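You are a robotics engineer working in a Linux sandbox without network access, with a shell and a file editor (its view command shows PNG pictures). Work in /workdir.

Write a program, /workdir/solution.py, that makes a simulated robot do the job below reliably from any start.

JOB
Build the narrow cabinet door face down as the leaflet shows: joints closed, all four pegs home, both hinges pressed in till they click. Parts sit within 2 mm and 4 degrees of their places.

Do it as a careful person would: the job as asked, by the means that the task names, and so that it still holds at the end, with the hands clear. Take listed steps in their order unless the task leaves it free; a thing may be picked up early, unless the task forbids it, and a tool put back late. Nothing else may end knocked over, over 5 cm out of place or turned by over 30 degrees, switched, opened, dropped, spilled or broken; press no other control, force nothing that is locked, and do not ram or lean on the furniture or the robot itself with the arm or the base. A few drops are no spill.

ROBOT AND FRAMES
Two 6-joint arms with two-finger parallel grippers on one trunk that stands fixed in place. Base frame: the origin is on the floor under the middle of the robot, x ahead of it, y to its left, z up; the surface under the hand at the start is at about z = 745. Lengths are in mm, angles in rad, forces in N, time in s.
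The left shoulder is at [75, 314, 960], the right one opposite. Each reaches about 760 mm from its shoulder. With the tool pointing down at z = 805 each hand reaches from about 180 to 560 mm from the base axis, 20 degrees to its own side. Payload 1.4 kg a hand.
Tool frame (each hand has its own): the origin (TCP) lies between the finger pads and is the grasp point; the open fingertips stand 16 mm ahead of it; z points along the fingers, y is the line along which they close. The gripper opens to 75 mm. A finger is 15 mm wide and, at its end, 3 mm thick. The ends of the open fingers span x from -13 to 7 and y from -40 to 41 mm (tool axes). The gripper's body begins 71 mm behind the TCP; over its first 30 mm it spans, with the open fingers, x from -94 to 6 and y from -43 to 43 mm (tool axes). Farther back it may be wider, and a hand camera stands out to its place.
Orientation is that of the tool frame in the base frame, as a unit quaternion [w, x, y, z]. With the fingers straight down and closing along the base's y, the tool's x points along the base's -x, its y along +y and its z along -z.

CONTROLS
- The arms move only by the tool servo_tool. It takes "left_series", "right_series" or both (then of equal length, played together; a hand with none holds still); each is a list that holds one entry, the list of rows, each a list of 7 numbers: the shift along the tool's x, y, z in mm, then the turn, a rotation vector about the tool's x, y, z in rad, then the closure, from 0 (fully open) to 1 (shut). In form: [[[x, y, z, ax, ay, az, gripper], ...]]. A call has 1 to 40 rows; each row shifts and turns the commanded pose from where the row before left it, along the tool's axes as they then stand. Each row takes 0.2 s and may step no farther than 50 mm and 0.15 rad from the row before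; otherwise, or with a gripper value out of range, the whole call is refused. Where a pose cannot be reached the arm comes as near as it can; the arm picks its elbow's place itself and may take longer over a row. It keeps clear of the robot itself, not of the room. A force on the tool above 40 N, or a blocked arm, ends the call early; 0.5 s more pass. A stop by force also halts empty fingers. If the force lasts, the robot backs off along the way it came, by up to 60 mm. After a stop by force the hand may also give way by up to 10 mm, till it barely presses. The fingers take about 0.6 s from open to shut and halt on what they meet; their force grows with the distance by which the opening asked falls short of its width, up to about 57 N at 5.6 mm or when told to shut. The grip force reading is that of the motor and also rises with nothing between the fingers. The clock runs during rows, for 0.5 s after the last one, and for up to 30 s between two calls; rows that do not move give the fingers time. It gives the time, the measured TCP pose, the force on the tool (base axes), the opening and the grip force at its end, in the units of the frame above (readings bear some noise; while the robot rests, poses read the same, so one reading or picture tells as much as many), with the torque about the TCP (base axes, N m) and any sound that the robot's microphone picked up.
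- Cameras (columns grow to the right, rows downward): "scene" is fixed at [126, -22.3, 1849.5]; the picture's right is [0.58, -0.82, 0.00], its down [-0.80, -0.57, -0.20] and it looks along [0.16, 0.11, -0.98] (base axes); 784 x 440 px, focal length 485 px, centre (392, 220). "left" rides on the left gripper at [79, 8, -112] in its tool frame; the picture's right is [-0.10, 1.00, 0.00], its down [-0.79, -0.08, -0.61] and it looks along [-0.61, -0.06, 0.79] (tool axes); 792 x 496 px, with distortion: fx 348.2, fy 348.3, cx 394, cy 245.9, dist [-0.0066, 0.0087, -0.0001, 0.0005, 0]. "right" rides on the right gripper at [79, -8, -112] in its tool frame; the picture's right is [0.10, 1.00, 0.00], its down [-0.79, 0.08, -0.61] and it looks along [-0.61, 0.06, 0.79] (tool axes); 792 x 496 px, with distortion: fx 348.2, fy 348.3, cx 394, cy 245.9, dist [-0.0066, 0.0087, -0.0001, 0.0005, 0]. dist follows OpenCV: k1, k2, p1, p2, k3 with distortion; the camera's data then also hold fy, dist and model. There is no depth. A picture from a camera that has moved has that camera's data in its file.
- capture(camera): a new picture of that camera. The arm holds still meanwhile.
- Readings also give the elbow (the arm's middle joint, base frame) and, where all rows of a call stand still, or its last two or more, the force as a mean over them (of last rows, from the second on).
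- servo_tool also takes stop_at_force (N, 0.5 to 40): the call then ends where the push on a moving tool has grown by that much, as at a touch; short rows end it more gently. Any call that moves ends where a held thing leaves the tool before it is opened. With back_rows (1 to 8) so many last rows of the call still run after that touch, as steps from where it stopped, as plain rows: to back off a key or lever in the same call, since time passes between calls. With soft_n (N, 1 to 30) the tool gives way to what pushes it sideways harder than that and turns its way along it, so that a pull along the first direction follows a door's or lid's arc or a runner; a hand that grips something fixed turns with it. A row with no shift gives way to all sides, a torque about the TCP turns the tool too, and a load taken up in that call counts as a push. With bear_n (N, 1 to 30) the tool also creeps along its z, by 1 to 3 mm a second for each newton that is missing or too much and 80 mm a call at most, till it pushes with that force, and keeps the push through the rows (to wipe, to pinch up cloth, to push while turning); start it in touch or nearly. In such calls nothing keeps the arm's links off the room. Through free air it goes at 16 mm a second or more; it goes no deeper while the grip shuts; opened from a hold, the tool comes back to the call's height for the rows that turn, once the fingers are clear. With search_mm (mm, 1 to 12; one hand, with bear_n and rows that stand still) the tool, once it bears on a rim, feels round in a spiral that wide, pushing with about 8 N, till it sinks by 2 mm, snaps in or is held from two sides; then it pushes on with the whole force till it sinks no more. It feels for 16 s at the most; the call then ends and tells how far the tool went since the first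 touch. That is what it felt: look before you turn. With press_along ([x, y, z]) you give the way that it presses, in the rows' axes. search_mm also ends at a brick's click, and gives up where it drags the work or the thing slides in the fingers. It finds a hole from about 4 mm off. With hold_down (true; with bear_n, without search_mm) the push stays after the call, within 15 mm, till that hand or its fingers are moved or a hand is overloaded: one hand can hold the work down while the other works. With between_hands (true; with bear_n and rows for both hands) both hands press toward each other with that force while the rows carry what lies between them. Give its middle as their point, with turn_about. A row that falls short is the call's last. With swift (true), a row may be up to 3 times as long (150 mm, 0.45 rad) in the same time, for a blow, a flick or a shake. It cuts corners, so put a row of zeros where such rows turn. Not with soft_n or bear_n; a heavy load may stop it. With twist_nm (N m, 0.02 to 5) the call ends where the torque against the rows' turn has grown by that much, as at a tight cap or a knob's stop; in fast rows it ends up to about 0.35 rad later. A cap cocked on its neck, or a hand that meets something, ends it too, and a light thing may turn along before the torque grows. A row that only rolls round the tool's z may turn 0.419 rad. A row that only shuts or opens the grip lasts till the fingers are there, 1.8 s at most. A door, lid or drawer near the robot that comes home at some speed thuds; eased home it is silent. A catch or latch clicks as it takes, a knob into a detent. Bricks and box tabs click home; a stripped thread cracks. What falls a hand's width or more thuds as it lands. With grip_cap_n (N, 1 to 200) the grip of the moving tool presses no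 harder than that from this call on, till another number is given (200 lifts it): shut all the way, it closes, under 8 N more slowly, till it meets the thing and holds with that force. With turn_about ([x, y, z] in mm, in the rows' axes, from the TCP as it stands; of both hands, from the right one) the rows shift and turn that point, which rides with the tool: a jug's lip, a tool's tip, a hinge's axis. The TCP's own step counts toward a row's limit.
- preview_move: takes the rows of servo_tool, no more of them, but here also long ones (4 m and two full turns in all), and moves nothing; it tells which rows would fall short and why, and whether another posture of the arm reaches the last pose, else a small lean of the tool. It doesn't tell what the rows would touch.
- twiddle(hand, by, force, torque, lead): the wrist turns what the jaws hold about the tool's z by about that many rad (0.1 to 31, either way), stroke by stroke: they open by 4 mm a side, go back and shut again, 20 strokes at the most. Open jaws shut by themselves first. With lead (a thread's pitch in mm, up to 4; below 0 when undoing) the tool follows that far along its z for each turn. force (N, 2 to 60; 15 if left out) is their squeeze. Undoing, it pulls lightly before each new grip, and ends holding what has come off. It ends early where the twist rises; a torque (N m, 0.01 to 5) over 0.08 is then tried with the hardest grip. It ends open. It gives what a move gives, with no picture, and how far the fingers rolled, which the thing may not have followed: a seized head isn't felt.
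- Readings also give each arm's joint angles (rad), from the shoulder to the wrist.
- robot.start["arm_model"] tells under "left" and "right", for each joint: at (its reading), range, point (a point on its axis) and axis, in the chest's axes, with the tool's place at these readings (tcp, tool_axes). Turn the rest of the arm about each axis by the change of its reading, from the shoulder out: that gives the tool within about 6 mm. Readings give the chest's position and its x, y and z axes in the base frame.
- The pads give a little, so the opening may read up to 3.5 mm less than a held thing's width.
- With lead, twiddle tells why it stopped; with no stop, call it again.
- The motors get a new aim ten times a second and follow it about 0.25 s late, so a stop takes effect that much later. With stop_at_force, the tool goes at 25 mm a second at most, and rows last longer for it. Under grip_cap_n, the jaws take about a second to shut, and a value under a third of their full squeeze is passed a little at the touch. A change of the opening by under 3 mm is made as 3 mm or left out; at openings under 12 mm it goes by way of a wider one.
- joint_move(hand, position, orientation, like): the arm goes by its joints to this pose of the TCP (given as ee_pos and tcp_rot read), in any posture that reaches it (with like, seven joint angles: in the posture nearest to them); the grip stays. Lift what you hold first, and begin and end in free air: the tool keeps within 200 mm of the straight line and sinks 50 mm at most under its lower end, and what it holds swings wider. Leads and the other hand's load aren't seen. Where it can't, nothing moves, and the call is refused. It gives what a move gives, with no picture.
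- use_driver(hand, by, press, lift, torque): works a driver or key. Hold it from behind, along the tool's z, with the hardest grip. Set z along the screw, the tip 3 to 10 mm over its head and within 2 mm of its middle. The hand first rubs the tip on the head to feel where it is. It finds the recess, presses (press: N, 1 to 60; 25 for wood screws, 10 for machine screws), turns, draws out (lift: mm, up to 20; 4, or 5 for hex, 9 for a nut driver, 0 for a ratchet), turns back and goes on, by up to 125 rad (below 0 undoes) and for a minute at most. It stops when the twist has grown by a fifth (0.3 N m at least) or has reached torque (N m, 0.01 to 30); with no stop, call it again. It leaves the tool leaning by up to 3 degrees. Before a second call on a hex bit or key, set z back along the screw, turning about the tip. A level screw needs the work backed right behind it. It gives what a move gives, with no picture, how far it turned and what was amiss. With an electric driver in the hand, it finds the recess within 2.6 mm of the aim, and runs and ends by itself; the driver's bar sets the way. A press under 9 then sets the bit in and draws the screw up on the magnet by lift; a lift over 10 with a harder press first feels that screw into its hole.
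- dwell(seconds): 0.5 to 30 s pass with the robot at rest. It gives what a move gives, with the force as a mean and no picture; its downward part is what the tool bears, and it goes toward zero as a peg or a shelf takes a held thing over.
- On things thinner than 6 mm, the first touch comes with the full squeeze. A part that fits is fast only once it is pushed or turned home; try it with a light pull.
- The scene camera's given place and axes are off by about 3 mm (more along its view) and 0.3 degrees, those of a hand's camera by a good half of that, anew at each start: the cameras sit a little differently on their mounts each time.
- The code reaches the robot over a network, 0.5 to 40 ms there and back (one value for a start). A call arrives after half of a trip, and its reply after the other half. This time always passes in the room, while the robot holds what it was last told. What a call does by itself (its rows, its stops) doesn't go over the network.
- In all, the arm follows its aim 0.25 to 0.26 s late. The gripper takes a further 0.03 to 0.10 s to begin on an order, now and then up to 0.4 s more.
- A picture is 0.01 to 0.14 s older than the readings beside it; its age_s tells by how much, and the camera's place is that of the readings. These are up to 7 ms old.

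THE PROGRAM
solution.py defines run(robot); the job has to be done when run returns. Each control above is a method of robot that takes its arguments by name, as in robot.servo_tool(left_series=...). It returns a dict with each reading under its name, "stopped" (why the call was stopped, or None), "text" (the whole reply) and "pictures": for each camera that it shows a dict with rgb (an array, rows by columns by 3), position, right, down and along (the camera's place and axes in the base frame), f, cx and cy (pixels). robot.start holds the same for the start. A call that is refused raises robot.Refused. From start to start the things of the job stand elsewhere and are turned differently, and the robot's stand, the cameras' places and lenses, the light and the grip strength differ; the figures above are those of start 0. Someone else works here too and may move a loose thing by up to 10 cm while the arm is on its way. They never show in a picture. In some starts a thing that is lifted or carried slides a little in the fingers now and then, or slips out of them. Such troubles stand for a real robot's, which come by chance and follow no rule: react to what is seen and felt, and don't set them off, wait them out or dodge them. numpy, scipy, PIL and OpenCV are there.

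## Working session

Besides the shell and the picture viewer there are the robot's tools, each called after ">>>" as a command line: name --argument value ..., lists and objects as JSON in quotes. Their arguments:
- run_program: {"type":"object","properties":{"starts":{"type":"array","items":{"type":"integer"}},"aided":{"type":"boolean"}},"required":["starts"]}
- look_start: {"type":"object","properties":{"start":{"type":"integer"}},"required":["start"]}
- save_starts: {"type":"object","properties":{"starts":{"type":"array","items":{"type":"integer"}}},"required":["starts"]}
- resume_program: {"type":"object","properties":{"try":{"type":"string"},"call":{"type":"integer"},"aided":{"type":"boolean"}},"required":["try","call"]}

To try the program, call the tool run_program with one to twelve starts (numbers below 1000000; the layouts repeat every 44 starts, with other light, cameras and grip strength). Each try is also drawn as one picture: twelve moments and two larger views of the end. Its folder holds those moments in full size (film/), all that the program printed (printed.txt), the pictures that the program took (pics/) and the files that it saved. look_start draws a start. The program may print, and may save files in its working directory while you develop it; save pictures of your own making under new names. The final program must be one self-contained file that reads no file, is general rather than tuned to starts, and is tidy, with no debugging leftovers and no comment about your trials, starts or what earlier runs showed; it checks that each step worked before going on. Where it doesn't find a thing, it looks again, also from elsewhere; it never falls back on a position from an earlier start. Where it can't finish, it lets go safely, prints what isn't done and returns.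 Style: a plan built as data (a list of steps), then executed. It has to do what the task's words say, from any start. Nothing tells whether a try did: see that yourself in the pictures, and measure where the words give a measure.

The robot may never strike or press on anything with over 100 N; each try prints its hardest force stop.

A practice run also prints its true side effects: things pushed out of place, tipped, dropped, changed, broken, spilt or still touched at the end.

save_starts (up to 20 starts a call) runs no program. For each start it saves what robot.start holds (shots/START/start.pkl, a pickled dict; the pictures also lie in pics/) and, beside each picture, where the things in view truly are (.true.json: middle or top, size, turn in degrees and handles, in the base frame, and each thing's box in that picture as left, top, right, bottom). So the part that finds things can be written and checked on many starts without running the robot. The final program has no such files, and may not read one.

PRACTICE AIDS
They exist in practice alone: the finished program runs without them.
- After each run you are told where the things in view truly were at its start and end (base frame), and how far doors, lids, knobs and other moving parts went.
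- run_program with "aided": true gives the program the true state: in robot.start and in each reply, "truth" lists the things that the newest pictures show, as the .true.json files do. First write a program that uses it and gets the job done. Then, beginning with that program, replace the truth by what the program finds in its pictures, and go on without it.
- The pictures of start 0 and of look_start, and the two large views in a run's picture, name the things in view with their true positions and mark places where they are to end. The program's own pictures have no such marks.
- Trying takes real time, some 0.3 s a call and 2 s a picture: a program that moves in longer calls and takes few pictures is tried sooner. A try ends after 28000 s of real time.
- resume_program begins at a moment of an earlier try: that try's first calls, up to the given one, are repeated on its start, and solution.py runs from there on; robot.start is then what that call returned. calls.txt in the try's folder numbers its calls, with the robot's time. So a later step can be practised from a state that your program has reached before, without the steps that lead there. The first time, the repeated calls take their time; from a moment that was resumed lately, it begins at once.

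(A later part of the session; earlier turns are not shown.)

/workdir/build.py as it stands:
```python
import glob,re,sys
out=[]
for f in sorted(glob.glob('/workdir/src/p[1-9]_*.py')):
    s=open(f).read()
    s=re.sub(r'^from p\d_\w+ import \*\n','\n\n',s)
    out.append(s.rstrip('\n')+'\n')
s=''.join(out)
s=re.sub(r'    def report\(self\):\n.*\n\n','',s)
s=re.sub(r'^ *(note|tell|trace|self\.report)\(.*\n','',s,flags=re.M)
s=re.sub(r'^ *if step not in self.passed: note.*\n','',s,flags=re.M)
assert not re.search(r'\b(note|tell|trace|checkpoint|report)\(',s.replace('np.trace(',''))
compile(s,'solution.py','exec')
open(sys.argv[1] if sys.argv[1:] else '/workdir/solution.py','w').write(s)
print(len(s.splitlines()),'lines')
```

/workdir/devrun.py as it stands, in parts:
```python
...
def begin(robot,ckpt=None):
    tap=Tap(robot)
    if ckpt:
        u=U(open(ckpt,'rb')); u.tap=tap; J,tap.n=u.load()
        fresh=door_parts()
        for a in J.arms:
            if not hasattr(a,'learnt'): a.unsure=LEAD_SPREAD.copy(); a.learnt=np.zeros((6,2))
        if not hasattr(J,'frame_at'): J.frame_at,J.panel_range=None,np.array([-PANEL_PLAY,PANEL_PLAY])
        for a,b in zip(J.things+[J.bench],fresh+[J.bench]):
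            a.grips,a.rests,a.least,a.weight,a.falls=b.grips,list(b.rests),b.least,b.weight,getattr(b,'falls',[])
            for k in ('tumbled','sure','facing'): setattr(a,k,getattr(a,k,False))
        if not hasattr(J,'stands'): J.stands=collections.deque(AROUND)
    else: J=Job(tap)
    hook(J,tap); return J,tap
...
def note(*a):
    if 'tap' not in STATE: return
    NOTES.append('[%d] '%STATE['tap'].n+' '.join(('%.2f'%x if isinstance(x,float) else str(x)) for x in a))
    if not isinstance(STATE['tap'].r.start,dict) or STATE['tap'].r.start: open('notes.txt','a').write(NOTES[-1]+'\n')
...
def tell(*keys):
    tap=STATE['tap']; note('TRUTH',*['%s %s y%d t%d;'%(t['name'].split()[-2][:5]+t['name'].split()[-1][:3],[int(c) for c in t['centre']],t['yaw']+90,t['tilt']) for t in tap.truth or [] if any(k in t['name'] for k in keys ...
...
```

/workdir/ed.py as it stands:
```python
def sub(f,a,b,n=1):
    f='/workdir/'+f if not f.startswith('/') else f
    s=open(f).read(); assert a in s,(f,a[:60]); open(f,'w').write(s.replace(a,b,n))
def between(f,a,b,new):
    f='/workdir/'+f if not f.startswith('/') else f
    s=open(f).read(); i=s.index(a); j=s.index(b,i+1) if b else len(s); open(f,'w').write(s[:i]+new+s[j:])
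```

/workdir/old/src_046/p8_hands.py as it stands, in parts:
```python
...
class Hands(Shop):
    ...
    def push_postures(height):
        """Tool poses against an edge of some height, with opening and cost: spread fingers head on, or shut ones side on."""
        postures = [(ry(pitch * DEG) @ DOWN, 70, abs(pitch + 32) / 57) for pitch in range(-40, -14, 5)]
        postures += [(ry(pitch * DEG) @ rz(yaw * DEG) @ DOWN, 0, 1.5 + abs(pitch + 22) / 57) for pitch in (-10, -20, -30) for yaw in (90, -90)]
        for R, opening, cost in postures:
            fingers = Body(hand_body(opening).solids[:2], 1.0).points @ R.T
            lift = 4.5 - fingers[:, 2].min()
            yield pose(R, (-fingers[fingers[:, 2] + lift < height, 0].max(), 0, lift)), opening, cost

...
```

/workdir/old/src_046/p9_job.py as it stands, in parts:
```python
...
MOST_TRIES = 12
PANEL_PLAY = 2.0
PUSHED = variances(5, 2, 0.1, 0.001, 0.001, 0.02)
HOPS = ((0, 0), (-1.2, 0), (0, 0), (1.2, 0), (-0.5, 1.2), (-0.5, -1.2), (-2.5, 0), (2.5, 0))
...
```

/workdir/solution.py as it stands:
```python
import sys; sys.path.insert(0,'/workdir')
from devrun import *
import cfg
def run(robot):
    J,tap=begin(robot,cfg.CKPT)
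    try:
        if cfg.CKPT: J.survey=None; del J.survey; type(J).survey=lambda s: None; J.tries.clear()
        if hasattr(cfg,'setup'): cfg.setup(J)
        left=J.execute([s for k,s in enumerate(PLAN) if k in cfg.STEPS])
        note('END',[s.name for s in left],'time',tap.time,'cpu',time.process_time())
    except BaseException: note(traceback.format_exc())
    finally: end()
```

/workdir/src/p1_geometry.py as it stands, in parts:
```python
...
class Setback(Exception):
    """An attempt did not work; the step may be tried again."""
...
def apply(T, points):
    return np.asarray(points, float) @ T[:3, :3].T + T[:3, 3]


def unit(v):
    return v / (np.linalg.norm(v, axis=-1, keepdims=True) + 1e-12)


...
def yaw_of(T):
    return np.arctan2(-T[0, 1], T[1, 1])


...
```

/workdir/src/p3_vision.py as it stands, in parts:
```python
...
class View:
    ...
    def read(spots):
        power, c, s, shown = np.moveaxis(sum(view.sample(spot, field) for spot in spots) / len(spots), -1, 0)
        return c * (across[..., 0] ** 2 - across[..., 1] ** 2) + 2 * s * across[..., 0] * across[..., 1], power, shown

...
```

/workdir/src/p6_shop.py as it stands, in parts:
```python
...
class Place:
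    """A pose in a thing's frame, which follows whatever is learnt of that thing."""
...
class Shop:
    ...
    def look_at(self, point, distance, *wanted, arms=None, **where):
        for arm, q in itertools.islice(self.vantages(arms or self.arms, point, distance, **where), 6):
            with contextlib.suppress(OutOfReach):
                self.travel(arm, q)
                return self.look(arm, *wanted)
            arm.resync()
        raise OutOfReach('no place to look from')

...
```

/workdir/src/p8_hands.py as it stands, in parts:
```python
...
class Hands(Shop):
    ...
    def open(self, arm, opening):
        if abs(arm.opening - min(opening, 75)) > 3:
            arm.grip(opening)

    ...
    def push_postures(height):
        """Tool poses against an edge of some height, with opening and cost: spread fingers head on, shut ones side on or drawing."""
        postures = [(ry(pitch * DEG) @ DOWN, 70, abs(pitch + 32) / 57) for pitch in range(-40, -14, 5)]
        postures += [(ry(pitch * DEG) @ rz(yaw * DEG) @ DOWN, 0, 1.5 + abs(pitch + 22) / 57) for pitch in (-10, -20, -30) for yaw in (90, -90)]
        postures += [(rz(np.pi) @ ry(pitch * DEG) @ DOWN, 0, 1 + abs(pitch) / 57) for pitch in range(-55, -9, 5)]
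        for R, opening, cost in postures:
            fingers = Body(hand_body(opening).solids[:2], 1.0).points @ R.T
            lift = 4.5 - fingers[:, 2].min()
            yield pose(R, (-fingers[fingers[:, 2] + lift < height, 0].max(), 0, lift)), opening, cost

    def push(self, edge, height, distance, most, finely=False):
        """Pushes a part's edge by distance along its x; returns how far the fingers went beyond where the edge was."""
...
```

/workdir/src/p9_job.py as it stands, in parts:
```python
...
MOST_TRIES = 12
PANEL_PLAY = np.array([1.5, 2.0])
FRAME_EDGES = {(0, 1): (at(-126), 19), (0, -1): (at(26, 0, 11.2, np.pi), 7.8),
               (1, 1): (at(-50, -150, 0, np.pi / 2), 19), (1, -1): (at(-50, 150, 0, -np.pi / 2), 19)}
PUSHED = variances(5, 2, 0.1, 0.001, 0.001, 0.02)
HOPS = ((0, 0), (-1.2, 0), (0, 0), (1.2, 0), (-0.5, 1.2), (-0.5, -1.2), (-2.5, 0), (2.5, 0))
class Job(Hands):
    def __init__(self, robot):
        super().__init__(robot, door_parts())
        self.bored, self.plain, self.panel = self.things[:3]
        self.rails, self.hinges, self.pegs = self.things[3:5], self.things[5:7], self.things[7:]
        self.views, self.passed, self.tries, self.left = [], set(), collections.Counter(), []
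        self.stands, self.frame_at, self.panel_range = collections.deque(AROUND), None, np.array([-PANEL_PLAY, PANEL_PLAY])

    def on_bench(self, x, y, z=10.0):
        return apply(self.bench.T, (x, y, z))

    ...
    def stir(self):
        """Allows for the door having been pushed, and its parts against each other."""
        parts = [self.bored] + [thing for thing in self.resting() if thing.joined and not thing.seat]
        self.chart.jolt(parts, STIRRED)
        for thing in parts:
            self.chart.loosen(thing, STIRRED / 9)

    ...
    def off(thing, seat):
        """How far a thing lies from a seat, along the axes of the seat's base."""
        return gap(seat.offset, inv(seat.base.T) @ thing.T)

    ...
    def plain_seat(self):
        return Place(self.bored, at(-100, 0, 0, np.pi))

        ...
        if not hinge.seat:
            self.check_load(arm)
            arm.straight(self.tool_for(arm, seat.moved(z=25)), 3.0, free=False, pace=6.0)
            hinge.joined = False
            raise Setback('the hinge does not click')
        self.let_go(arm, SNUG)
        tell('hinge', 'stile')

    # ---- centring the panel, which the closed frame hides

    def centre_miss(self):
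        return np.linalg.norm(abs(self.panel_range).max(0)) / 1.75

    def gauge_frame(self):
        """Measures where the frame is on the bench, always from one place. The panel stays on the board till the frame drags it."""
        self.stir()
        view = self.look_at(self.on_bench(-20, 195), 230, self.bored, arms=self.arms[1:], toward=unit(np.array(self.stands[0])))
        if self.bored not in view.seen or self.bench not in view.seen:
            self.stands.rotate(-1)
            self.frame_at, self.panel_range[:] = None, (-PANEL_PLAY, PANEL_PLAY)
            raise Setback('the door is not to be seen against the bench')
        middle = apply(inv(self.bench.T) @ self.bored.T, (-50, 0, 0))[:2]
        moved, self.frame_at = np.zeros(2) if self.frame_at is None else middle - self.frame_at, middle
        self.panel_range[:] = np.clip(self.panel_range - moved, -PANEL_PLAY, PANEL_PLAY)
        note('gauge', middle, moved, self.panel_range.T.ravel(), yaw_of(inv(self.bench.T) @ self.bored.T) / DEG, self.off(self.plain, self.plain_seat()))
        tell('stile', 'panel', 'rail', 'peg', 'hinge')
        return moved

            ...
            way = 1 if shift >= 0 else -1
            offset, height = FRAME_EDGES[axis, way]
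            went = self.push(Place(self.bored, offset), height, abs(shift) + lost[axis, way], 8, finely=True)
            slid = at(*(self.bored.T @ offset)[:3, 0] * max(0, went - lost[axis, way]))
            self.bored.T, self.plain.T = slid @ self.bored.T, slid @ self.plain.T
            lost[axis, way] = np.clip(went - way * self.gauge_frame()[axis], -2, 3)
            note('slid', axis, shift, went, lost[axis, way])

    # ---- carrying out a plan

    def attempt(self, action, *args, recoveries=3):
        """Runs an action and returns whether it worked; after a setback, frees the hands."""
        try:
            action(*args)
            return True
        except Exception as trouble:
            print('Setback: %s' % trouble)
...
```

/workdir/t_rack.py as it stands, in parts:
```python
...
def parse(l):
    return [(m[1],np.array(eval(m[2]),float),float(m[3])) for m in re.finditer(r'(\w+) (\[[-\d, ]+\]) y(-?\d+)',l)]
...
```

>>> resume_program --try "050_start402" --call 639 --aided true

```text
start 402: the program ran to its end; ended at 1412 s after 217 calls; force stops 0; side effects: none; picture: runs/052_start402/film.png
truly, at the start (base frame, mm): bored stile middle [501.0, 146.0, 763.0], turned -90.0 degrees; plain stile middle [396.0, 511.0, 763.0], turned 0.0 degrees; door rail middle [310.0, -89.0, 763.0], turned -90.0 degrees; door rail middle [293.0, -206.0, 763.0], turned 90.0 degrees; raised door panel middle [455.0, -139.0, 760.0], turned -90.0 degrees; walnut peg middle [451.0, 426.0, 772.0], turned -90.0 degrees; walnut peg middle [451.0, 381.0, 772.0], turned -90.0 degrees; walnut peg middle [501.0, 426.0, 772.0], turned -90.0 degrees; walnut peg middle [501.0, 381.0, 772.0], turned -90.0 degrees; press-in hinge middle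 [242.0, 264.0, 760.0], turned 91.0 degrees; press-in hinge middle [372.0, 430.0, 766.0], turned -90.0 degrees; door layout board middle [488.0, 146.0, 756.0], turned -90.0 degrees; cabinet door leaflet middle [651.0, 146.0, 887.0], turned -90.0 degrees
truly, at the end (base frame, mm): bored stile middle [505.0, 147.0, 763.0], turned -91.0 degrees; plain stile middle [404.0, 148.0, 763.0], turned 89.0 degrees; door rail middle [456.0, 271.0, 763.0], turned -91.0 degrees; door rail middle [453.0, 23.0, 763.0], turned 89.0 degrees; raised door panel middle [453.0, 147.0, 760.0], turned -91.0 degrees; walnut peg middle [415.0, 24.0, 775.0], turned -134.0 degrees; walnut peg middle [494.0, 271.0, 775.0], turned -87.0 degrees; walnut peg middle [491.0, 23.0, 775.0], turned -169.0 degrees; walnut peg middle [418.0, 272.0, 775.0], turned -93.0 degrees; press-in hinge middle [507.0, 85.0, 798.0], turned -90.0 degrees; press-in hinge middle [508.0, 209.0, 798.0], turned -90.0 degrees; folded orange t-shirt middle [404.0, -431.0, 774.0], turned -89.0 degrees; folded orange t-shirt middle [413.0, -428.0, 754.0], turned -91.0 degrees; door layout board middle [488.0, 146.0, 756.0], turned -90.0 degrees
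```

```bash
cd /workdir; grep '^\[' runs/052_start402/notes.txt | grep -v '\] inch' | grep -e '\] gauge ' -e slid -e pushed -e '\] push ' -e END -e SETBACK | cut -c1-200; python3 t_rack.py 'runs/052_*'; grep '\] inch' runs/052_start402/notes.txt | tail -24 | cut -c1-150
```

```text
[641] gauge [-44.42  -1.6 ] [0. 0.] [-1.5  1.5 -2.   2. ] -0.05 [-1.25  0.7   0.01 -0.    0.   -0.  ]
[641] push left 0 [-0.42  0.   -0.91] [-1.26  0.   21.05]
[660] pushed -0.10 [ 0.09 -0.64 -0.34 -3.33  6.7  -9.91]
[664] gauge [-48.85  -2.17] [-4.43 -0.57] [ 1.5   1.5  -1.43  2.  ] -0.13 [-1.22  0.75  0.01 -0.    0.   -0.  ]
[664] slid 0 -4.00 4.90 0.47
[664] push right 70 [ 0.57  0.   -0.82] [-14.89   0.    20.8 ]
[678] pushed 0.22 [ 0.14  0.22  0.   13.18 -4.7   4.9 ]
[684] gauge [-48.8    3.38] [0.05 5.54] [ 1.45  1.45 -2.   -2.  ] -0.38 [-0.54  0.84  0.01  0.    0.    0.  ]
[684] slid 1 4.43 5.01 -0.53
[684] push left 70 [ 0.5   0.   -0.87] [-14.82   0.    20.99]
[698] pushed 0.00 [ 0.34 -0.01  0.04  0.12 -4.24 -8.14]
[702] gauge [-48.63   0.99] [ 0.16 -2.39] [1.29 1.29 0.39 0.39] -0.49 [-1.48  0.13  0.03 -0.    0.    0.  ]
[702] slid 1 -2.00 2.80 0.41
[702] push left 70 [ 0.5   0.   -0.87] [-14.82   0.    20.99]
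[723] pushed -0.05 [-0.06 -0.7   0.43 -3.82 -7.7  -0.72]
[727] gauge [-46.05   0.63] [ 2.59 -0.36] [-1.3  -1.3   0.75  0.75] -0.38 [-1.45 -0.53  0.04 -0.    0.   -0.  ]
[727] slid 0 1.29 2.13 -0.45
[727] push right 70 [ 0.57  0.   -0.82] [-14.89   0.    20.8 ]
[753] pushed -0.30 [ 0.96 -0.32  0.7  -3.01 -7.86  6.96]
[759] gauge [-45.93   2.16] [0.12 1.53] [-1.41 -1.41 -0.78 -0.78] -0.56 [-0.73 -0.73  0.04 -0.    0.    0.  ]
[759] slid 1 0.75 0.53 -1.01
[759] push left 70 [ 0.57  0.   -0.82] [-14.89   0.    20.8 ]
[773] pushed 0.28 [-0.51 -0.27  0.34 -4.75 -0.59 -4.05]
[777] gauge [-45.75   2.44] [0.18 0.29] [-1.5  -1.5  -1.07 -1.07] -0.50 [-1.2  -0.07  0.04 -0.    0.    0.  ]
[777] slid 1 -0.78 0.91 1.19
[777] push left 70 [ 0.57  0.   -0.82] [-14.89   0.    20.8 ]
[792] pushed -1.31 [ 1.33  1.28  0.76 -4.97 -7.94 -3.06]
[796] gauge [-45.67  -0.79] [ 0.08 -3.24] [-1.5 -1.5  2.   2. ] -0.23 [-1.22 -0.57  0.05 -0.    0.   -0.  ]
[796] slid 1 -1.07 3.57 0.34
[796] push right 70 [ 0.57  0.   -0.82] [-14.89   0.    20.8 ]
[812] pushed 0.23 [  1.41   0.21   0.63   4.56 -11.22   2.76]
[818] gauge [-45.66  -0.17] [0.01 0.62] [-1.5  -1.5   1.38  1.38] -0.26 [-1.31 -0.35  0.05 -0.    0.   -0.  ]
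[818] slid 1 2.00 0.76 0.14
[818] push right 70 [ 0.57  0.   -0.82] [-14.89   0.    20.8 ]
[840] pushed 0.00 [-0.3   0.01  0.37 11.96 -3.12  4.35]
[846] gauge [-45.78   1.27] [-0.13  1.45] [-1.37 -1.37 -0.06 -0.06] -0.56 [-1.4   0.08  0.06 -0.    0.   -0.  ]
[846] slid 1 1.38 1.52 0.07
[846] push left 70 [ 0.5   0.   -0.87] [-14.82   0.    20.99]
[850] pushed -1.29 [-1.32 -1.49 -0.51  3.04  1.42 -2.52]
[854] gauge [-45.65   1.23] [ 0.13 -0.05] [-1.5  -1.5  -0.02 -0.02] -0.50 [-1.09  0.14  0.06 -0.    0.   -0.  ]
[854] slid 0 0 0.84 0.71
[856] END [] time 1412.10 cpu 8.81
runs/052_start402/notes.txt
   [641] 3 0.0 plain [0. 1.] rail [0. 1.] rail [0. 1.] panel [1. 0.]
   [664] 3 -0.2 plain [-0.3  0.6] rail [ 0.2 -0.2] rail [ 0.2 -0.2] panel [ 1.7 -0.2]
   [684] 3 -0.7 plain [-0.7  0.5] rail [-1.2  0.2] rail [-0.2  0.1] panel [ 1.4 -1.8]
   [702] 3 -0.7 plain [-0.7 -1.1] rail [-0.2 -0.5] rail [-0.2 -0.5] panel [1.3 0.5]
   [727] 3 -0.5 plain [ 0.  -0.7] rail [ 0.  -0.3] rail [-0.  -0.3] panel [-1.   0.7]
   [759] 3 -0.7 plain [-0.3 -0.1] rail [-0.8 -0.5] rail [ 0.2 -0.5] panel [-1.3 -1.5]
   [777] 3 -0.7 plain [-0.3 -0.8] rail [-0.9 -0.2] rail [ 0.2 -0.2] panel [-1.3 -1.2]
   [796] 3 -0.2 plain [-0.7 -0. ] rail [-0.1  0.2] rail [-1.2  0.2] panel [-1.7  2.2]
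   [818] 3 -0.5 plain [-0.3  0.3] rail [-0.3 -0.3] rail [-0.3 -0.3] panel [-1.3  1.7]
   [846] 3 -0.7 plain [-0.7 -0.1] rail [-1.2 -0.5] rail [-0.2 -0.5] panel [-1.7 -0.5]
   [854] 3 -0.7 plain [-0.7 -0.1] rail [-0.2 -0.5] rail [-0.2 -0.5] panel [-1.7 -0.5]
[806] inch 1.17 [ 0.19  0.76 -0.15] [ 0.8  1.2 -0.1  4.1 -8.7  4.1] [ 1.9   2.17 -0.49]
[807] inch 1.21 [ 0.2   0.92 -0.15] [ 0.6  1.2  0.8  5.  -9.7  4.3] [ 2.17  2.44 -0.65]
[808] inch 1.30 [ 0.2   1.08 -0.15] [  0.6   1.3   0.9   5.2 -10.3   5.4] [ 1.72  2.76 -0.53]
[809] inch 1.09 [ 0.2   1.25 -0.15] [  0.8   1.1   0.8   3.7 -10.6   4. ] [ 2.33  2.85 -0.32]
[810] inch 1.30 [ 0.2   1.4  -0.15] [  1.    1.3   0.8   4.4 -12.2   5.1] [ 2.01  2.75 -0.54]
[811] inch 1.22 [ 0.21  1.57 -0.15] [  0.7   1.2   0.6   4.3 -11.3   5.3] [ 1.29  2.82 -0.24]
[812] inch 0.23 [ 0.21  1.74 -0.15] [  1.4   0.2   0.6   4.6 -11.2   2.8] [ 1.53  3.39 -0.17]
[825] inch 1.20 [0. 0. 0.] [-0.8  1.2 -1.2  3.2  3.9  3.4] [ 2.36  1.48 -0.48]
[826] inch 1.47 [ 0.01  0.18 -0.04] [-2.2  1.5 -1.6  7.3  5.7  5.1] [ 2.14  1.7  -0.75]
[827] inch 1.75 [-0.04  0.4  -0.08] [-1.2  1.8 -0.6  7.9  1.1  4.7] [ 1.6   1.69 -0.5 ]
[828] inch 1.89 [-0.06  0.62 -0.06] [-1.3  1.9 -0.5  8.3  1.2  5. ] [ 1.67  1.71 -0.45]
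[829] inch 2.12 [-0.08  0.87 -0.04] [-1.1  2.1 -0.6  9.2 -1.   7.1] [ 1.78  1.91 -0.56]
[830] inch 1.85 [-0.09  1.15 -0.03] [-1.   1.9 -0.6  9.7  0.3  4.5] [ 2.02  1.68 -0.44]
[831] inch 1.99 [-0.08  1.39 -0.03] [-1.   2.  -0.6 10.1  0.3  4.8] [ 1.86  2.18 -0.33]
[832] inch 2.15 [-0.08  1.66 -0.03] [-1.   2.2 -0.5 10.6 -0.9  7. ] [ 1.55  2.61 -0.33]
[833] inch 2.21 [-0.08  1.94 -0.02] [-1.2  2.2 -0.9 11.1 -1.   7.4] [ 1.99  2.78 -0.48]
[834] inch 2.59 [-0.1   2.23 -0.01] [-0.9  2.6  0.2 12.6 -2.8  7.7] [ 1.84  3.05 -0.33]
[835] inch 2.03 [-0.09  2.58 -0.01] [-1.6  2.1  0.5 11.  -3.   7.4] [ 2.59  3.29 -0.56]
[836] inch 0.76 [-0.13  2.83  0.03] [-1.3  0.8  0.4 10.4 -1.   4.8] [ 1.54  3.37 -0.26]
[837] inch 1.11 [-0.15  2.96  0.05] [-0.8  1.1  0.6 11.7 -2.9  5. ] [ 1.5   3.1  -0.43]
[838] inch 0.93 [-0.15  3.11  0.05] [-1.3  1.   0.5 10.9 -1.   5.2] [ 0.95  3.29 -0.43]
[839] inch 1.09 [-0.17  3.24  0.07] [-1.2  1.1  0.3 11.7 -1.9  5.4] [ 1.25  2.82 -0.39]
[840] inch 0.00 [-0.19  3.38  0.09] [-0.3  0.   0.4 12.  -3.1  4.4] [ 1.7   3.42 -0.48]
[850] inch -1.29 [0. 0. 0.] [-1.3 -1.5 -0.5  3.   1.4 -2.5] [ 2.03 -0.14 -0.88]
```

```bash
cd /workdir; python3 - <<'EOF'
from ed import sub,between
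between('src/p9_job.py','PANEL_PLAY = ','PUSHED = ','PANEL_PLAY = 2.0\n')
sub('src/p9_job.py','np.array([-PANEL_PLAY, PANEL_PLAY])','(-PANEL_PLAY, PANEL_PLAY)')
between('src/p9_job.py','    # ---- centring the panel','    # ---- carrying out a plan','''    # ---- centring the panel, which has more play along the stiles than is allowed and is hidden in the frame

    def off_centre(self):
        """The farthest that the panel may lie from the middle of the frame."""
        return np.abs(self.panel_range).max()

    def centre_miss(self):
        return self.off_centre() / 0.85

    def gauge_frame(self):
        """Measures how far the frame has moved sideways, always from one place. The panel stays on the board till the frame drags it."""
        self.stir()
        view = self.look_at(self.on_bench(-20, 195), 230, self.bored, arms=self.arms[1:], toward=unit(np.array(self.stands[0])))
        if self.bored not in view.seen or self.bench not in view.seen:
            self.stands.rotate(-1)
            self.frame_at, self.panel_range = None, (-PANEL_PLAY, PANEL_PLAY)
            raise Setback('the door is not to be seen against the bench')
        middle = apply(inv(self.bench.T) @ self.bored.T, (-50, 0, 0))[1]
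        moved, self.frame_at = 0.0 if self.frame_at is None else middle - self.frame_at, middle
        self.panel_range = np.clip(np.subtract(self.panel_range, moved), -PANEL_PLAY, PANEL_PLAY)
        note('gauge', apply(inv(self.bench.T) @ self.bored.T, (-50, 0, 0))[:2], moved, self.panel_range, yaw_of(inv(self.bench.T) @ self.bored.T) / DEG, self.off(self.plain, self.plain_seat()))
        tell('stile', 'panel', 'rail', 'peg', 'hinge')
        return moved

    def centre_panel(self):
        """Slides the frame till the panel has to lie at one end of its play, then back by half of that, and squares it again.

        Each push allows for what got lost in the fingers and the joints the time before.
        """
        self.gauge_frame()
        lost = {1: 0.4, -1: 0.4}
        for _ in range(8):
            if self.off_centre() > 0.6:
                low, high = self.panel_range
                shift = (low + high) / 2 if high - low < 0.5 else np.copysign(high - low + 1, -self.frame_at)
                way = 1 if shift > 0 else -1
                went = self.push(Place(self.bored, at(-50, -150 * way, 0, way * np.pi / 2)), 19, abs(shift) + lost[way], 8, finely=True)
                slid = at(*self.bored.T[:3, 1] * way * max(0, went - lost[way]))
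                self.bored.T, self.plain.T = slid @ self.bored.T, slid @ self.plain.T
                lost[way] = np.clip(went - way * self.gauge_frame(), -2, 3)
                note('slid', shift, went, lost[way])
        self.push(Place(self.bored, at(-126)), 19, 1.2, 6, finely=True)
        self.gauge_frame()

''')
sub('src/p8_hands.py','''        postures += [(rz(np.pi) @ ry(pitch * DEG) @ DOWN, 0, 1 + abs(pitch) / 57) for pitch in range(-55, -9, 5)]
''','')
sub('src/p8_hands.py','spread fingers head on, shut ones side on or drawing.','spread fingers head on, or shut ones side on.')
sub('devrun.py',"        if not hasattr(J,'frame_at'): J.frame_at,J.panel_range=None,np.array([-PANEL_PLAY,PANEL_PLAY])","        J.frame_at,J.panel_range=None,(-PANEL_PLAY,PANEL_PLAY)")
EOF
python3 -c "import devrun"; grep ckpt runs/050_start25/notes.txt | tail -2; grep ckpt runs/050_start37/notes.txt | tail -2
```

```text
[631] ckpt s10 call 631
[854] ckpt s11 call 854
[667] ckpt s10 call 667
[874] ckpt s11 call 874
```

>>> resume_program --try "050_start402" --call 639 --aided true

```text
start 402: the program ran to its end; ended at 1215 s after 104 calls; force stops 0; side effects: none; picture: runs/053_start402/film.png
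truly, at the start (base frame, mm): bored stile middle [501.0, 146.0, 763.0], turned -90.0 degrees; plain stile middle [396.0, 511.0, 763.0], turned 0.0 degrees; door rail middle [310.0, -89.0, 763.0], turned -90.0 degrees; door rail middle [293.0, -206.0, 763.0], turned 90.0 degrees; raised door panel middle [455.0, -139.0, 760.0], turned -90.0 degrees; walnut peg middle [451.0, 426.0, 772.0], turned -90.0 degrees; walnut peg middle [451.0, 381.0, 772.0], turned -90.0 degrees; walnut peg middle [501.0, 426.0, 772.0], turned -90.0 degrees; walnut peg middle [501.0, 381.0, 772.0], turned -90.0 degrees; press-in hinge middle [242.0, 264.0, 760.0], turned 91.0 degrees; press-in hinge middle [372.0, 430.0, 766.0], turned -90.0 degrees; door layout board middle [488.0, 146.0, 756.0], turned -90.0 degrees; cabinet door leaflet middle [651.0, 146.0, 887.0], turned -90.0 degrees
truly, at the end (base frame, mm): bored stile middle [506.0, 148.0, 763.0], turned -90.0 degrees; plain stile middle [406.0, 149.0, 763.0], turned 90.0 degrees; door rail middle [456.0, 272.0, 763.0], turned -90.0 degrees; door rail middle [456.0, 24.0, 763.0], turned 90.0 degrees; raised door panel middle [457.0, 149.0, 760.0], turned -90.0 degrees; walnut peg middle [419.0, 25.0, 775.0], turned -133.0 degrees; walnut peg middle [494.0, 272.0, 775.0], turned -90.0 degrees; walnut peg middle [494.0, 24.0, 775.0], turned -169.0 degrees; walnut peg middle [419.0, 273.0, 775.0], turned -93.0 degrees; press-in hinge middle [509.0, 86.0, 798.0], turned -89.0 degrees; press-in hinge middle [509.0, 210.0, 798.0], turned -90.0 degrees; folded orange t-shirt middle [404.0, -431.0, 774.0], turned -89.0 degrees; folded orange t-shirt middle [413.0, -428.0, 754.0], turned -91.0 degrees; door layout board middle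 [488.0, 146.0, 756.0], turned -90.0 degrees
```

```bash
cd /workdir; grep '^\[' runs/053_start402/notes.txt | grep -v '\] inch' | grep -e '\] gauge ' -e slid -e pushed -e '\] push ' -e END -e SETBACK | cut -c1-200; python3 t_rack.py 'runs/053_*'; cat cfg.py
```

```text
[641] gauge [-44.39  -1.46] 0.00 [-2.  2.] -0.01 [-1.26  0.69  0.01 -0.    0.   -0.  ]
[641] push right 70 [ 0.57  0.   -0.82] [-14.89   0.    20.8 ]
[656] pushed -1.04 [-1.37 -1.02 -0.66 13.14  5.65  8.19]
[662] gauge [-44.61   4.7 ] 6.16 [-2. -2.] -0.16 [-1.02  0.8   0.02  0.    0.    0.  ]
[662] slid 5.00 6.44 0.28
[662] push left 70 [ 0.5   0.   -0.87] [-14.82   0.    20.99]
[677] pushed -0.91 [ 0.84  0.89 -0.2  -0.8  -3.31 -1.46]
[681] gauge [-44.4    1.99] -2.71 [0.71 0.71] -0.01 [-1.25  0.34  0.03 -0.    0.    0.  ]
[681] slid -2.00 3.31 0.60
[681] push right 70 [ 0.57  0.   -0.82] [-14.89   0.    20.8 ]
[698] pushed -0.73 [-1.63 -0.7  -0.99  8.24 -2.72 14.56]
[704] gauge [-44.51   2.44] 0.45 [0.26 0.26] -0.01 [-1.49  0.18  0.03  0.    0.   -0.01]
[704] slid 0.71 1.71 1.26
[704] push left 70 [ 0.5   0.   -0.87] [-14.82   0.    20.99]
[737] pushed 0.28 [  0.27  -0.88   0.47   0.97 -14.84   3.15]
[741] gauge [-43.99   2.19] -0.25 [0.51 0.51] 0.15 [-1.4   1.16  0.03  0.    0.   -0.  ]
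[743] END [] time 1215.40 cpu 3.98
runs/053_start402/notes.txt
   [641] 3 0.0 plain [0. 1.] rail [0. 1.] rail [0. 1.] panel [1. 0.]
   [662] 3 -0.2 plain [-0.7  0.6] rail [-0.2 -0.2] rail [-0.2 -0.2] panel [ 1.3 -1.2]
   [681] 3 -0.2 plain [-0.7 -0.4] rail [-0.2  0.8] rail [-0.2  0.8] panel [1.3 1.8]
   [704] 3 -0.2 plain [-0.7  1.6] rail [-0.2  0.8] rail [-0.2  0.8] panel [1.3 0.8]
   [741] 3 0.0 plain [0. 1.] rail [0. 0.] rail [0. 0.] panel [1. 1.]
CKPT='/workdir/runs/050_start402/s10.ckpt'; STEPS=range(12)
```

```bash
cd /workdir; echo 'CKPT=None; STEPS=range(12)' > cfg.py; python3 build.py; python3 - <<'EOF'
import ast,re,collections
s=open('/workdir/solution.py').read()
t=ast.parse(s)
names=collections.Counter(re.findall(r'[A-Za-z_]\w*',s))
defs=[]
for n in ast.walk(t):
    if isinstance(n,(ast.FunctionDef,ast.ClassDef)): defs.append(n.name)
for n in t.body:
    if isinstance(n,ast.Assign):
        for x in ast.walk(n):
            if isinstance(x,ast.Name) and isinstance(x.ctx,ast.Store): defs.append(x.id)
print('unused',[d for d in defs if names[d]<2])
# unused locals / args
for f in ast.walk(t):
    if isinstance(f,ast.FunctionDef):
        loads={x.id for x in ast.walk(f) if isinstance(x,ast.Name) and isinstance(x.ctx,ast.Load)}
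        stores={x.id for x in ast.walk(f) if isinstance(x,ast.Name) and isinstance(x.ctx,ast.Store)}|{a.arg for a in f.args.args}
        u=[n for n in stores-loads if n not in('_','self')]
        if u: print(f.name,u)
attrs=collections.Counter((x.attr,type(x.ctx).__name__) for x in ast.walk(t) if isinstance(x,ast.Attribute))
print('attrs never read',[a for (a,c) in attrs if c=='Store' and (a,'Load') not in attrs])
L=s.split('\n'); print(max(map(len,L)),sum(len(l)>140 for l in L),sum(len(l)>150 for l in L))
for k,l in enumerate(L):
    if len(l)>145: print(k+1,len(l),l.strip()[:80])
print([l for l in L if '#' in l and '# ---' not in l])
print(re.findall(r'\bopen\(.*|print\(.*|import .*',s))
EOF
sed -n 60,175p src/p1_geometry.py
```

```text
2566 lines
unused []
seen_from ['eye']
hunt ['sums']
sight ['sums']
attrs never read []
149 11 0
1816 146 self.make_sure(thing, seen and np.linalg.norm(arm.miss(thing.T @ grip.T, FINGERT
2120 148 views.append(self.look_at(self.on_bench(0, y * side), distance, arms=[arm], towa
2424 149 goals = [[Place(seat.base, seat.offset @ at(z=z, yaw=yaw * DEG)) for z in (20, l
[]
['import collections', 'import contextlib', 'import itertools', 'import cv2', 'import numpy as np', 'import dijkstra', 'import ConvexHull', 'import Rotation', 'open(arm, grip.width + spare)', 'open(self, arm, opening):', 'open(arm, opening)', "print('Setback: %s' % trouble)", "print('Not done: ' + ', '.join(step.name for step in left) if left else 'The door is built.')"]
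    T = np.eye(4)
    if R is not None:
        T[:3, :3] = R
    T[:3, 3] = p
    return T


def at(x=0.0, y=0.0, z=0.0, yaw=0.0):
    return pose(rz(yaw), (x, y, z))


def inv(T):
    return pose(T[:3, :3].T, -T[:3, :3].T @ T[:3, 3])


def apply(T, points):
    return np.asarray(points, float) @ T[:3, :3].T + T[:3, 3]


def unit(v):
    return v / (np.linalg.norm(v, axis=-1, keepdims=True) + 1e-12)


def nudge(T, x):
    """T shifted by x[:3] and turned about its own origin by x[3:], both along the outer axes."""
    return pose(rot(x[3:6]) @ T[:3, :3], T[:3, 3] + x[:3])


def gap(A, B):
    """The nudge that takes A to B."""
    return np.r_[B[:3, 3] - A[:3, 3], rotvec(B[:3, :3] @ A[:3, :3].T)]


def raised(T, height):
    return at(z=height) @ T


def yaw_of(T):
    return np.arctan2(-T[0, 1], T[1, 1])


def tilt_of(T):
    return np.arccos(np.clip(T[2, 2], -1, 1))


def levers(frames, axes, point):
    """How a body at point moves when it is turned about each axis through each frame's origin."""
    axes = np.array(axes)
    return np.vstack([np.cross(axes, point - np.array([F[:3, 3] for F in frames])).T, axes.T])


def carried(A, B):
    """The nudge that B gets from a nudge of A, if it rides on A."""
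    return np.hstack([np.eye(6, 3), levers([A] * 3, np.eye(3), B[:3, 3])])


# ---------------------------------------------------------------- arm kinematics

SIDE = {'left': 1, 'right': -1}
JOINT_LOW = np.array([-2.583, -1.535, 0.035, -1.535, -1.535, -2.059])
JOINT_HIGH = np.array([3.019, 2.059, 3.054, 1.535, 1.535, 2.059])
STIFFNESS = np.array([80.0, 80.0, 80.0, 10.0, 10.0, 10.0])
WRIST = np.array([-44.0, 0.0, -166.3])


def read_joints(reply, hand):
    return np.array(reply[hand + '_joint angles'])[[0, 1, 3, 4, 5, 6]] - (0, 0, 0, 0, np.pi / 2, 0)


def links(hand, q):
    """The frames of the six joints and of the tool."""
    s = SIDE[hand]
    frames = [pose(rz(-s * q[0]), (60, 300 * s, 960))]
    for R, p in ((ry(q[1]), (20, 0, 0)), (ry(q[2] - np.pi / 2), (0, 0, 264)), (ry(q[3] - np.pi / 2), (245, 0, 60)),
                 (rx(s * q[4]), (0, 0, -74)), (rz(s * q[5]), (0, 0, 0)), (DOWN, (-44, 0, -166.3))):
        frames.append(frames[-1] @ pose(R, p))
    return frames


def forward(hand, q):
    return links(hand, q)[-1]


def loads(hand, q):
    """For each joint, a measure of the weight that it bears, or else of how far it is turned."""
    L = links(hand, q)
    out = [np.hypot(*(F[:2, 3] - L[0][:2, 3])) for F in L]
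    return np.r_[q[0] - 0.4, (out[4] - 350) / 300, (out[4] - out[2] - 200) / 300, (out[6] - out[3]) / 300, q[4], q[5] - 0.4]


def jacobian(hand, q, point):
    """How a point of the tool frame moves and turns with each joint."""
    s, L = SIDE[hand], links(hand, q)
    axes = [-s * L[0][:3, 2], L[1][:3, 1], L[2][:3, 1], L[3][:3, 1], s * L[4][:3, 0], s * L[5][:3, 2]]
    return levers(L[:6], axes, apply(L[6], point))


def inverse(hand, T):
    """The joints that put the tool at T, which may be a stack of poses; NaN where that is out of reach."""
    s = SIDE[hand]
    wx, wy, wz = np.moveaxis(T[..., :3, :3] @ WRIST + T[..., :3, 3] - (60, 300 * s, 960), -1, 0)
    azimuth = np.arctan2(wy, wx)
    M, c, n = T[..., :3, :3] @ DOWN, np.cos(azimuth)[..., None], np.sin(azimuth)[..., None]
    out, across = c * M[..., 0, :] + n * M[..., 1, :], c * M[..., 1, :] - n * M[..., 0, :]
    pitch, lean = np.arctan2(out[..., 2], M[..., 2, 2]), -np.arcsin(np.clip(across[..., 2], -1, 1))
    x, z = np.hypot(wx, wy) - 20 + 74 * np.sin(pitch), wz + 74 * np.cos(pitch)
    upper, fore = 264, np.hypot(245, 60)
    cosine = (x * x + z * z - upper ** 2 - fore ** 2) / (2 * upper * fore)
    bend = np.arccos(np.where(abs(cosine) > 1, np.nan, cosine))
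    shoulder = np.arctan2(x, z) - np.arctan2(fore * np.sin(bend), upper + fore * cosine)
    elbow = bend + np.arctan2(60, 245)
    roll = np.arctan2(across[..., 0], across[..., 1])
    return np.stack([-s * azimuth, shoulder, elbow, pitch - shoulder - elbow + np.pi, s * lean, s * roll], -1)
```

```bash
cd /workdir; sed -n '330,640p' src/p6_shop.py
```

```text
        return view

    def watch(self, arm, thing):
        """Looks at a thing that has just been moved; returns whether it is where it should be."""
        thing.missed = thing not in self.look(arm, thing).seen
        return not thing.missed

    def vantages(self, arms, point, distance, toward=UP, unlike=()):
        """Free tool poses, best first, from which a hand camera sees point from about the direction toward."""
        options = []
        for arm in arms:
            azimuth = np.arctan2(point[1] - 300 * SIDE[arm.hand], point[0] - 60)
            for yaw, pitch, lean in itertools.product(range(-100, 101, 20), range(-45, 46, 15), (-30, -15, 0, 15, 30)):
                R = rz(azimuth + yaw * DEG) @ ry(pitch * DEG) @ rx(lean * DEG) @ DOWN
                back = -R @ SIGHT_LINE
                cost = np.linalg.norm(back - toward) + abs(yaw) / 500 + abs(lean) / 200 + 0.15 * (arm.hand in self.parked)
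                cost += sum(max(0, 0.6 - np.linalg.norm(R - view.tool[:3, :3]) / 2) for view in unlike)
                options.append((cost, arm, pose(R, point + back * distance - R @ self.chart.mount[arm.hand][:3, 3])))
        obstacles = self.obstacles()
        for _, arm, T in sorted(options, key=lambda option: option[0]):
            eye = apply(T, self.chart.mount[arm.hand][:3, 3])
            if T[0, 3] < 200 or SHELF.hides(eye, point[None], 5)[0]:
                continue
            q = arm.joints(T)
            if q is not None and q[2] > 0.75 and self.headroom(arm, q, obstacles, 25) >= 25:
                yield arm, q

    def look_at(self, point, distance, *wanted, arms=None, **where):
        for arm, q in itertools.islice(self.vantages(arms or self.arms, point, distance, **where), 6):
            with contextlib.suppress(OutOfReach):
                self.travel(arm, q)
                return self.look(arm, *wanted)
            arm.resync()
        raise OutOfReach('no place to look from')

    # ---- finding

    def tops(self):
        """The wooden solids that lie on the board, with their places, the lowest first."""
        solids = [(part.T, s) for part in self.resting() if part.shape.bright for s in part.shape.solids]
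        return sorted(solids + [(self.bench.T, s) for s in FITTINGS.solids], key=lambda top: top[1].corners[:, 2].max())

    def support(self, points):
        """For each point, the height of the board or of the wood that lies under it."""
        heights = np.full(points.shape[:-1], BOARD_Z)
        for T, solid in self.tops():
            xy, low, high = apply(inv(T), points)[..., :2], solid.corners.min(0), solid.corners.max(0)
            heights[((xy > low[:2]) & (xy < high[:2])).all(-1)] = BOARD_Z + high[2]
        return heights

    def floor(self, thing, T):
        """What the thing would rest on at T; a small dark one may have fallen on a flat part."""
        if thing.shape.bright or not thing.tumbled:
            return BOARD_Z
        return self.support(apply(T, np.outer((0.15, 0.85), UP * thing.shape.high))).min()

    def strange_edges(self, view, thing, grid):
        """Which points of a grid on the bench show edges that no known thing accounts for."""
        pixels, least = view.project(grid), 1.2 * thing.shape.contrast
        busy = view.sample(pixels, np.linalg.norm(view.slopes, axis=2)) > least / (least + 1)
        rim = apply(self.bench.T, BOARD.corners[BOARD.corners[:, 2] == 0])
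        known = np.zeros(view.grey.shape, np.uint8)
        for a, b in itertools.combinations(rim, 2):
            if np.linalg.norm(a - b) < 900:
                line = np.linspace(a, b, 60)
                cv2.polylines(known, [np.int32(view.project(line[(line - view.eye) @ view.camera[:3, 2] > 30]))], False, 1, 13)
        busy &= view.sample(pixels, known) == 0
        busy[busy] = view.shows(grid[busy], self.screens(view, thing), 5.0)
        return busy

    def dark_patches(self, view, grid):
        """Which points of a grid on the bench show something dark on a flat part, where that has no hole."""
        grid = np.dstack([grid[..., :2], self.support(grid)])
        dark, grey = grid[..., 2] > BOARD_Z, view.sample(view.project(grid))
        known = [(t.T, t.shape.blots if t.shape.bright else t.shape.solids) for t in self.resting()] + [(self.bench.T, BENCH.blots)]
        dark[dark] = view.shows(grid[dark], known, 2.5)
        if dark.any():
            dark &= grey < 0.7 * np.median(grey[dark])
        return cv2.erode(np.uint8(dark), np.ones((2, 2))) > 0

    def seeds(self, view, thing):
        """Places on and around the board at which the picture shows something that is not known."""
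        X, Y = np.meshgrid(np.arange(-335, 190, 2.5), np.arange(-440, 490, 2.5), indexing='ij')
        grid = apply(self.bench.T, np.dstack([X, Y, 0 * X + 10]))
        busy = self.strange_edges(view, thing, grid) | (thing.tumbled and not thing.shape.bright and self.dark_patches(view, grid))
        mass = cv2.boxFilter(np.float32(busy & (np.linalg.norm(grid - view.eye, axis=2) < 480)), -1, (13, 13), normalize=False)
        seeds = []
        while mass.max() > 10 and len(seeds) < 40:
            best = np.unravel_index(mass.argmax(), mass.shape)
            seeds.append(grid[best] - 10 * UP)
            mass[np.hypot(X - X[best], Y - Y[best]) < 36] = 0
        return seeds

    def on_board(self, thing, T, margin):
        """Whether the thing, or the middle part of a long one, is over the board."""
        corners = thing.shape.middle + (thing.shape.corners - thing.shape.middle) * (0.6 if thing.shape.radius > 90 else 1)
        xy = apply(inv(self.bench.T) @ T, corners)[:, :2]
        return (xy > BOARD.corners.min(0)[:2] + margin).all() and (xy < BOARD.corners.max(0)[:2] - margin).all()

    def settle_on(self, view, thing, fit, screens):
        """The fit and its spread, taken as resting level wherever the picture allows that."""
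        rest, floor = thing.rest_like(fit.T), self.floor(thing, fit.T)
        level = at(*fit.T[:2, 3], floor, yaw_of(fit.T)) @ rest
        spread = FLAT + ROCKED * (tilt_of(rest) > 0)
        if self.on_board(thing, level, 0) and np.linalg.norm(gap(level, fit.T)[3:]) < 0.3:
            flat = refine(view, thing.shape, level, level, spread + variances(0, 0, 0.6, 0.004, 0.004, 0), screens, (5, 3, 2))
            if flat.score > fit.score - 0.06:
                return at(*flat.T[:2, 3], floor, yaw_of(flat.T)) @ rest, spread
        return fit.T, LOOSE

    def candidates(self, view, thing, seeds):
        """Fits of the thing in this view, turned every way around each seed; a long thing has one end at the seed."""
        screens, shape, matches = self.screens(view, thing), thing.shape, []
        holes = [(part.T, part.shape.blots) for part in self.resting() if part.shape.bright and not shape.bright]
        anchor = shape.middle + (0, (shape.high[1] - 12) * (shape.radius > 90), 0)
        for seed in seeds:
            reach = int(30 * 350 / np.linalg.norm(seed - view.eye))
            near = [(T, solids) for T, solids in screens if self.covers(view, T, solids, seed, shape.radius + anchor[1] + 40)]
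            found, lies = [], thing.lies
            if shape is HINGE and thing.tumbled and np.ptp(self.support(seed + 30 * np.indices((3, 3, 1)).T - 30)) > 0:
                lies = lies + [(rest, np.arange(0, 360, 15) * DEG) for rest in PROPPED]
            for rest, yaws in lies:
                for yaw in yaws:
                    T = at(yaw=yaw) @ rest
                    T[:2, 3] += seed[:2] - apply(T, anchor)[:2]
                    found += [(*match, rest) for match in slide(view, shape, raised(T, self.floor(thing, T)), reach, near, 1, 0.5)]
            matches += sorted(found, key=lambda match: -match[0])[:3]
        fits, solid = [], [(T, body) for T, body in self.obstacles(thing) if body is not BESIDE_BOARD]
        for _, T, rest in sorted(matches, key=lambda match: -match[0])[:14]:
            leans = (0, 0.22, -0.22) if shape is PLAIN_STILE and not self.on_board(thing, T, 5) else (0,)
            for turn, lean in itertools.product(np.arange(thing.turns) * np.pi, leans):
                guess = T @ pose(rz(turn) @ ry(lean))
                prior = raised(guess, rest[2, 3] + self.floor(thing, T) - guess[2, 3])
                fit = refine(view, shape, guess, prior, LOOSE, screens + holes, (9, 6, 4, 3, 2, 2))
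                if fit.shown > 0.5 and self.room(shape, fit.T, solid, 1) > -5:
                    fits.append(fit)
        return sorted(fits, key=lambda fit: -fit.trust)

    @staticmethod
    def covers(view, T, solids, point, radius):
        return any(s.hides(apply(inv(T), view.eye), apply(inv(T), [point]), radius)[0] for s in solids)

    def spot(self, views, thing, near=None):
        """Searches the views for a thing, other than a peg, whose place is not known, everywhere or only near a point."""
        found, searches = [], []
        thing.known = thing.joined = False
        for view in views * (thing.shape is not PEG):
            self.chart.aim(view)
            seeds = self.seeds(view, thing)
            searches.append(([s for s in seeds if near is None or np.linalg.norm(s - near) < thing.shape.radius + 130], view))
        for seeds, view in sorted(searches, key=lambda search: -len(search[0])):
            found += [(fit.trust, view, fit) for fit in self.candidates(view, thing, seeds)[:1]]
            if found and found[-1][0] > thing.least + 0.28:
                break
        trust, view, fit = max(found, key=lambda f: f[0], default=(0, None, None))
        if trust >= thing.least + 0.07:
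            self.chart.put(thing, *self.settle_on(view, thing, fit, self.screens(view, thing)))
            thing.known, thing.facing = True, 0.0
            thing.known = self.measure(view, thing)
        thing.missed = True
        return thing.known

    def bare_places(self, view):
        """Masks of the pixels that should show the bare board, and of those that should show the top of something wooden."""
        labels = np.zeros(view.grey.shape, np.uint8)
        view.paint(labels, apply(self.bench.T, BARE_BOARD.points), 1)
        for T, solid in self.tops():
            points = Body([solid]).points
            view.paint(labels, apply(T, points), 0)
            view.paint(labels, apply(T, points[points[:, 2] > points[:, 2].max() - 0.1]), 2)
        covers = [(t.T, drum(*hole.centre[:2], [(hole.radius, hole.centre[2] + z) for z in (0, 0.1)]).corners)
                  for t in self.resting() + [self.bench] for hole in t.shape.blots]
        covers += [(t.T, t.shape.points) for t in self.resting() if not t.shape.bright]
        covers += [(view.tool, Body(solids).points) for solids in (view.hand[:2], view.hand[2:])]
        for T, points in covers + [(self.bench.T, LEAFLET.points), (np.eye(4), Body([SHELF]).points)]:
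            view.paint(labels, apply(T, points), 0)
        return [np.float32(cv2.erode(np.uint8(labels == label), np.ones((rim, rim)), borderValue=0)) for label, rim in ((1, 7), (2, 5))]

    def pin_down(self, sights, x, y):
        """The best score and place of a peg near a point of the bench: lying, standing, leaning or sunk in a hole."""
        steps = np.arange(-14, 15, 2)
        middles = apply(self.bench.T, np.stack(np.meshgrid(x + steps, y + steps, np.arange(3.75, 40, 2.5)), -1)).reshape(len(steps), -1, 3)
        holes = [(apply(part.T, hole.centre), hole.radius) for part in self.resting() + [self.bench] for hole in part.shape.blots]
        over_hole = np.any([np.linalg.norm((middles - centre)[..., :2], axis=-1) < radius for centre, radius in holes], 0)
        options = []
        for tilt, yaw in [(0, 0), *itertools.product((50, 62, 76), range(0, 360, 10)), *itertools.product([90], range(90, 270, 10))]:
            R = rz(yaw * DEG) @ ry(tilt * DEG)
            feet = middles - 18 * R[:, 2]
            height, floor = feet[..., 2] - 3.75 * np.sin(tilt * DEG), self.support(feet)
            rests = (height < floor + 1.5) & (height > np.where(over_hole & (tilt == 0), BOARD_Z, floor) - 1.5)
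            rests &= tilt in (0, 90) or self.support(middles + 16 * R[:, 2]) > floor + 5
            signs, shown = sum(np.array(peg_signs(view, field, middles, R[:, 2])) for view, field in sights)
            scores = signs / (shown + 1) * rests
            options.append((scores.max(), pose(R, feet.reshape(-1, 3)[scores.argmax()])))
        return max(options, key=lambda option: option[0])

    def hunt(self, peg):
        """A peg has the board's colour: adds up its faint signs over many views, and looks closely wherever they gather."""
        X, Y = np.meshgrid(np.arange(-276, 120, 2.0), np.arange(-406, 408, 2.0), indexing='ij')
        ground = np.dstack([X, Y, self.support(apply(self.bench.T, np.dstack([X, Y, 0 * X]))) - BOARD_Z])
        axes = [(at(yaw=yaw) @ rest)[:3, 2] for rest, yaws in peg.rests for yaw in yaws]
        signs, sights, stops = np.zeros((len(axes), 2) + X.shape, np.float32), collections.deque(maxlen=3), SEARCH[::-1]

        def sight(x, y, toward):
            with contextlib.suppress(OutOfReach):
                view = self.look_at(apply(self.bench.T, (x, y, 10)), 260, toward=unit(np.array(toward)), unlike=[v for v, _ in sights])
                sights.append((view, faint_edges(view, *self.bare_places(view))))
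                for axis, sums in zip(axes, signs):
                    sums += peg_signs(*sights[-1], apply(self.bench.T, ground + UP * (3.75 + 14.25 * axis[2])), self.bench.T[:3, :3] @ axis)

        spot, peg.known = apply(inv(self.bench.T) @ peg.T, PEG.middle)[:2], False
        for _ in range(10):
            for toward in AROUND[:3]:
                sight(*spot, toward)
            score, T = self.pin_down(sights, *spot) if sights else (0, None)
            note('hunt', spot, score, T is None or (inv(self.bench.T) @ T)[:3, 2:].T)
            tell('peg')
            if score > 0.18 and not any(other.shape is PEG and self.room(PEG, T, [(other.T, PEG)], 3) < 3 for other in self.resting()):
                self.chart.tie(peg, self.bench, GUESSED, inv(self.bench.T) @ T)
                peg.known = True
                if any(peg in self.inspect(peg, 200, np.array(toward)).seen for toward in AROUND[:3]):
                    return True
                peg.known = False
            signs[:, 0, np.hypot(X - spot[0], Y - spot[1]) < 10] = 0
            while (scores := (signs[:, 0] / (signs[:, 1] + 0.4)).max(0)).max() < 0.31:
                if not stops:
                    return False
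                sight(*stops.pop())
            spot = X.flat[scores.argmax()], Y.flat[scores.argmax()]
        return False

    def in_store(self, peg):
        """Whether a peg that was lost over the store stands in one of its holes."""
        def near(thing, hole, reach):
            return np.linalg.norm(gap(thing.T, hole.T)[:2]) < reach

        holes = [Place(self.bench, at(x, y)) for x, y in PEG_STORE]
        holes = [hole for hole in holes if near(peg, hole, 40) and not any(near(other, hole, 10) for other in self.resting(peg))]
        peg.known = False
        for toward, hole in itertools.product(AROUND[:3], holes):
            view = self.look_at(apply(hole.T, PEG.middle), 210, toward=unit(np.array(toward)))
            fit = refine(view, PEG, hole.T, hole.T, IN_HOLE, self.screens(view, peg), (3, 2))
            note('in store', hole.offset[:2, 3], fit.merit, fit.shown)
            if fit.merit > 0.72 and fit.shown > 0.4:
                self.chart.tie(peg, self.bench, STORED, hole.offset)
                peg.known, peg.joined, peg.tumbled = True, False, False
                return True
        return False

    def inspect(self, thing, distance=230, toward=OVER_THE_SHOULDER, unlike=()):
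        return self.look_at(apply(thing.T, thing.shape.middle), distance + 0.5 * thing.shape.radius, thing, toward=unit(toward), unlike=unlike)

    def confirm(self, thing):
        """Looks closely where the thing is thought to be, until two views agree on its place there or nearby."""
        views, doubts = [], 0
        for toward in AROUND[:3] * thing.joined:
            self.chart.loosen(thing, STIRRED)
            views.append(self.inspect(thing, 250, np.array(toward), views))
            if thing in views[-1].seen:
                return True
        for toward in AROUND:
            expected, thing.known = thing.T, True
            self.chart.loosen(thing, NUDGED)
            views.append(self.inspect(thing, 250, np.array(toward), views))
            before, now = ([0] + [thing.surplus(view.seen[thing]) if thing in view.seen else 0 for view in views])[-2:]
            note('confirm', thing.name, before, now)
            if now > 0.25 or min(before, now) > 0.1 or self.spot(
                    views[-1:], thing, apply(expected, thing.shape.middle)) and thing.apart(expected, thing.T) < 20:
                thing.missed, thing.sure = False, True
                return True
            doubts += not thing.known
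            note('unconfirmed', thing.name, thing.known, thing.apart(expected, thing.T))
            if doubts > 2:
                break
        thing.known = False
        return False

    def search(self, thing):
        for x, y, toward in SEARCH:
            with contextlib.suppress(OutOfReach):
                view = self.look_at(apply(self.bench.T, (x, y, 10)), 290, toward=unit(np.array(toward)))
                if self.spot([view], thing) and self.confirm(thing):
                    return True
        return False

    def find(self, thing):
        """Looks for a thing where it last was, then all over the bench."""
        note('find', thing.name, thing.known)
        if thing.shape is PEG:
            found = thing.joined and self.confirm(thing) or self.in_store(thing) or self.hunt(thing)
        else:
            found = thing.known and self.confirm(thing) or self.search(thing)
        thing.missed = False
        return found
```

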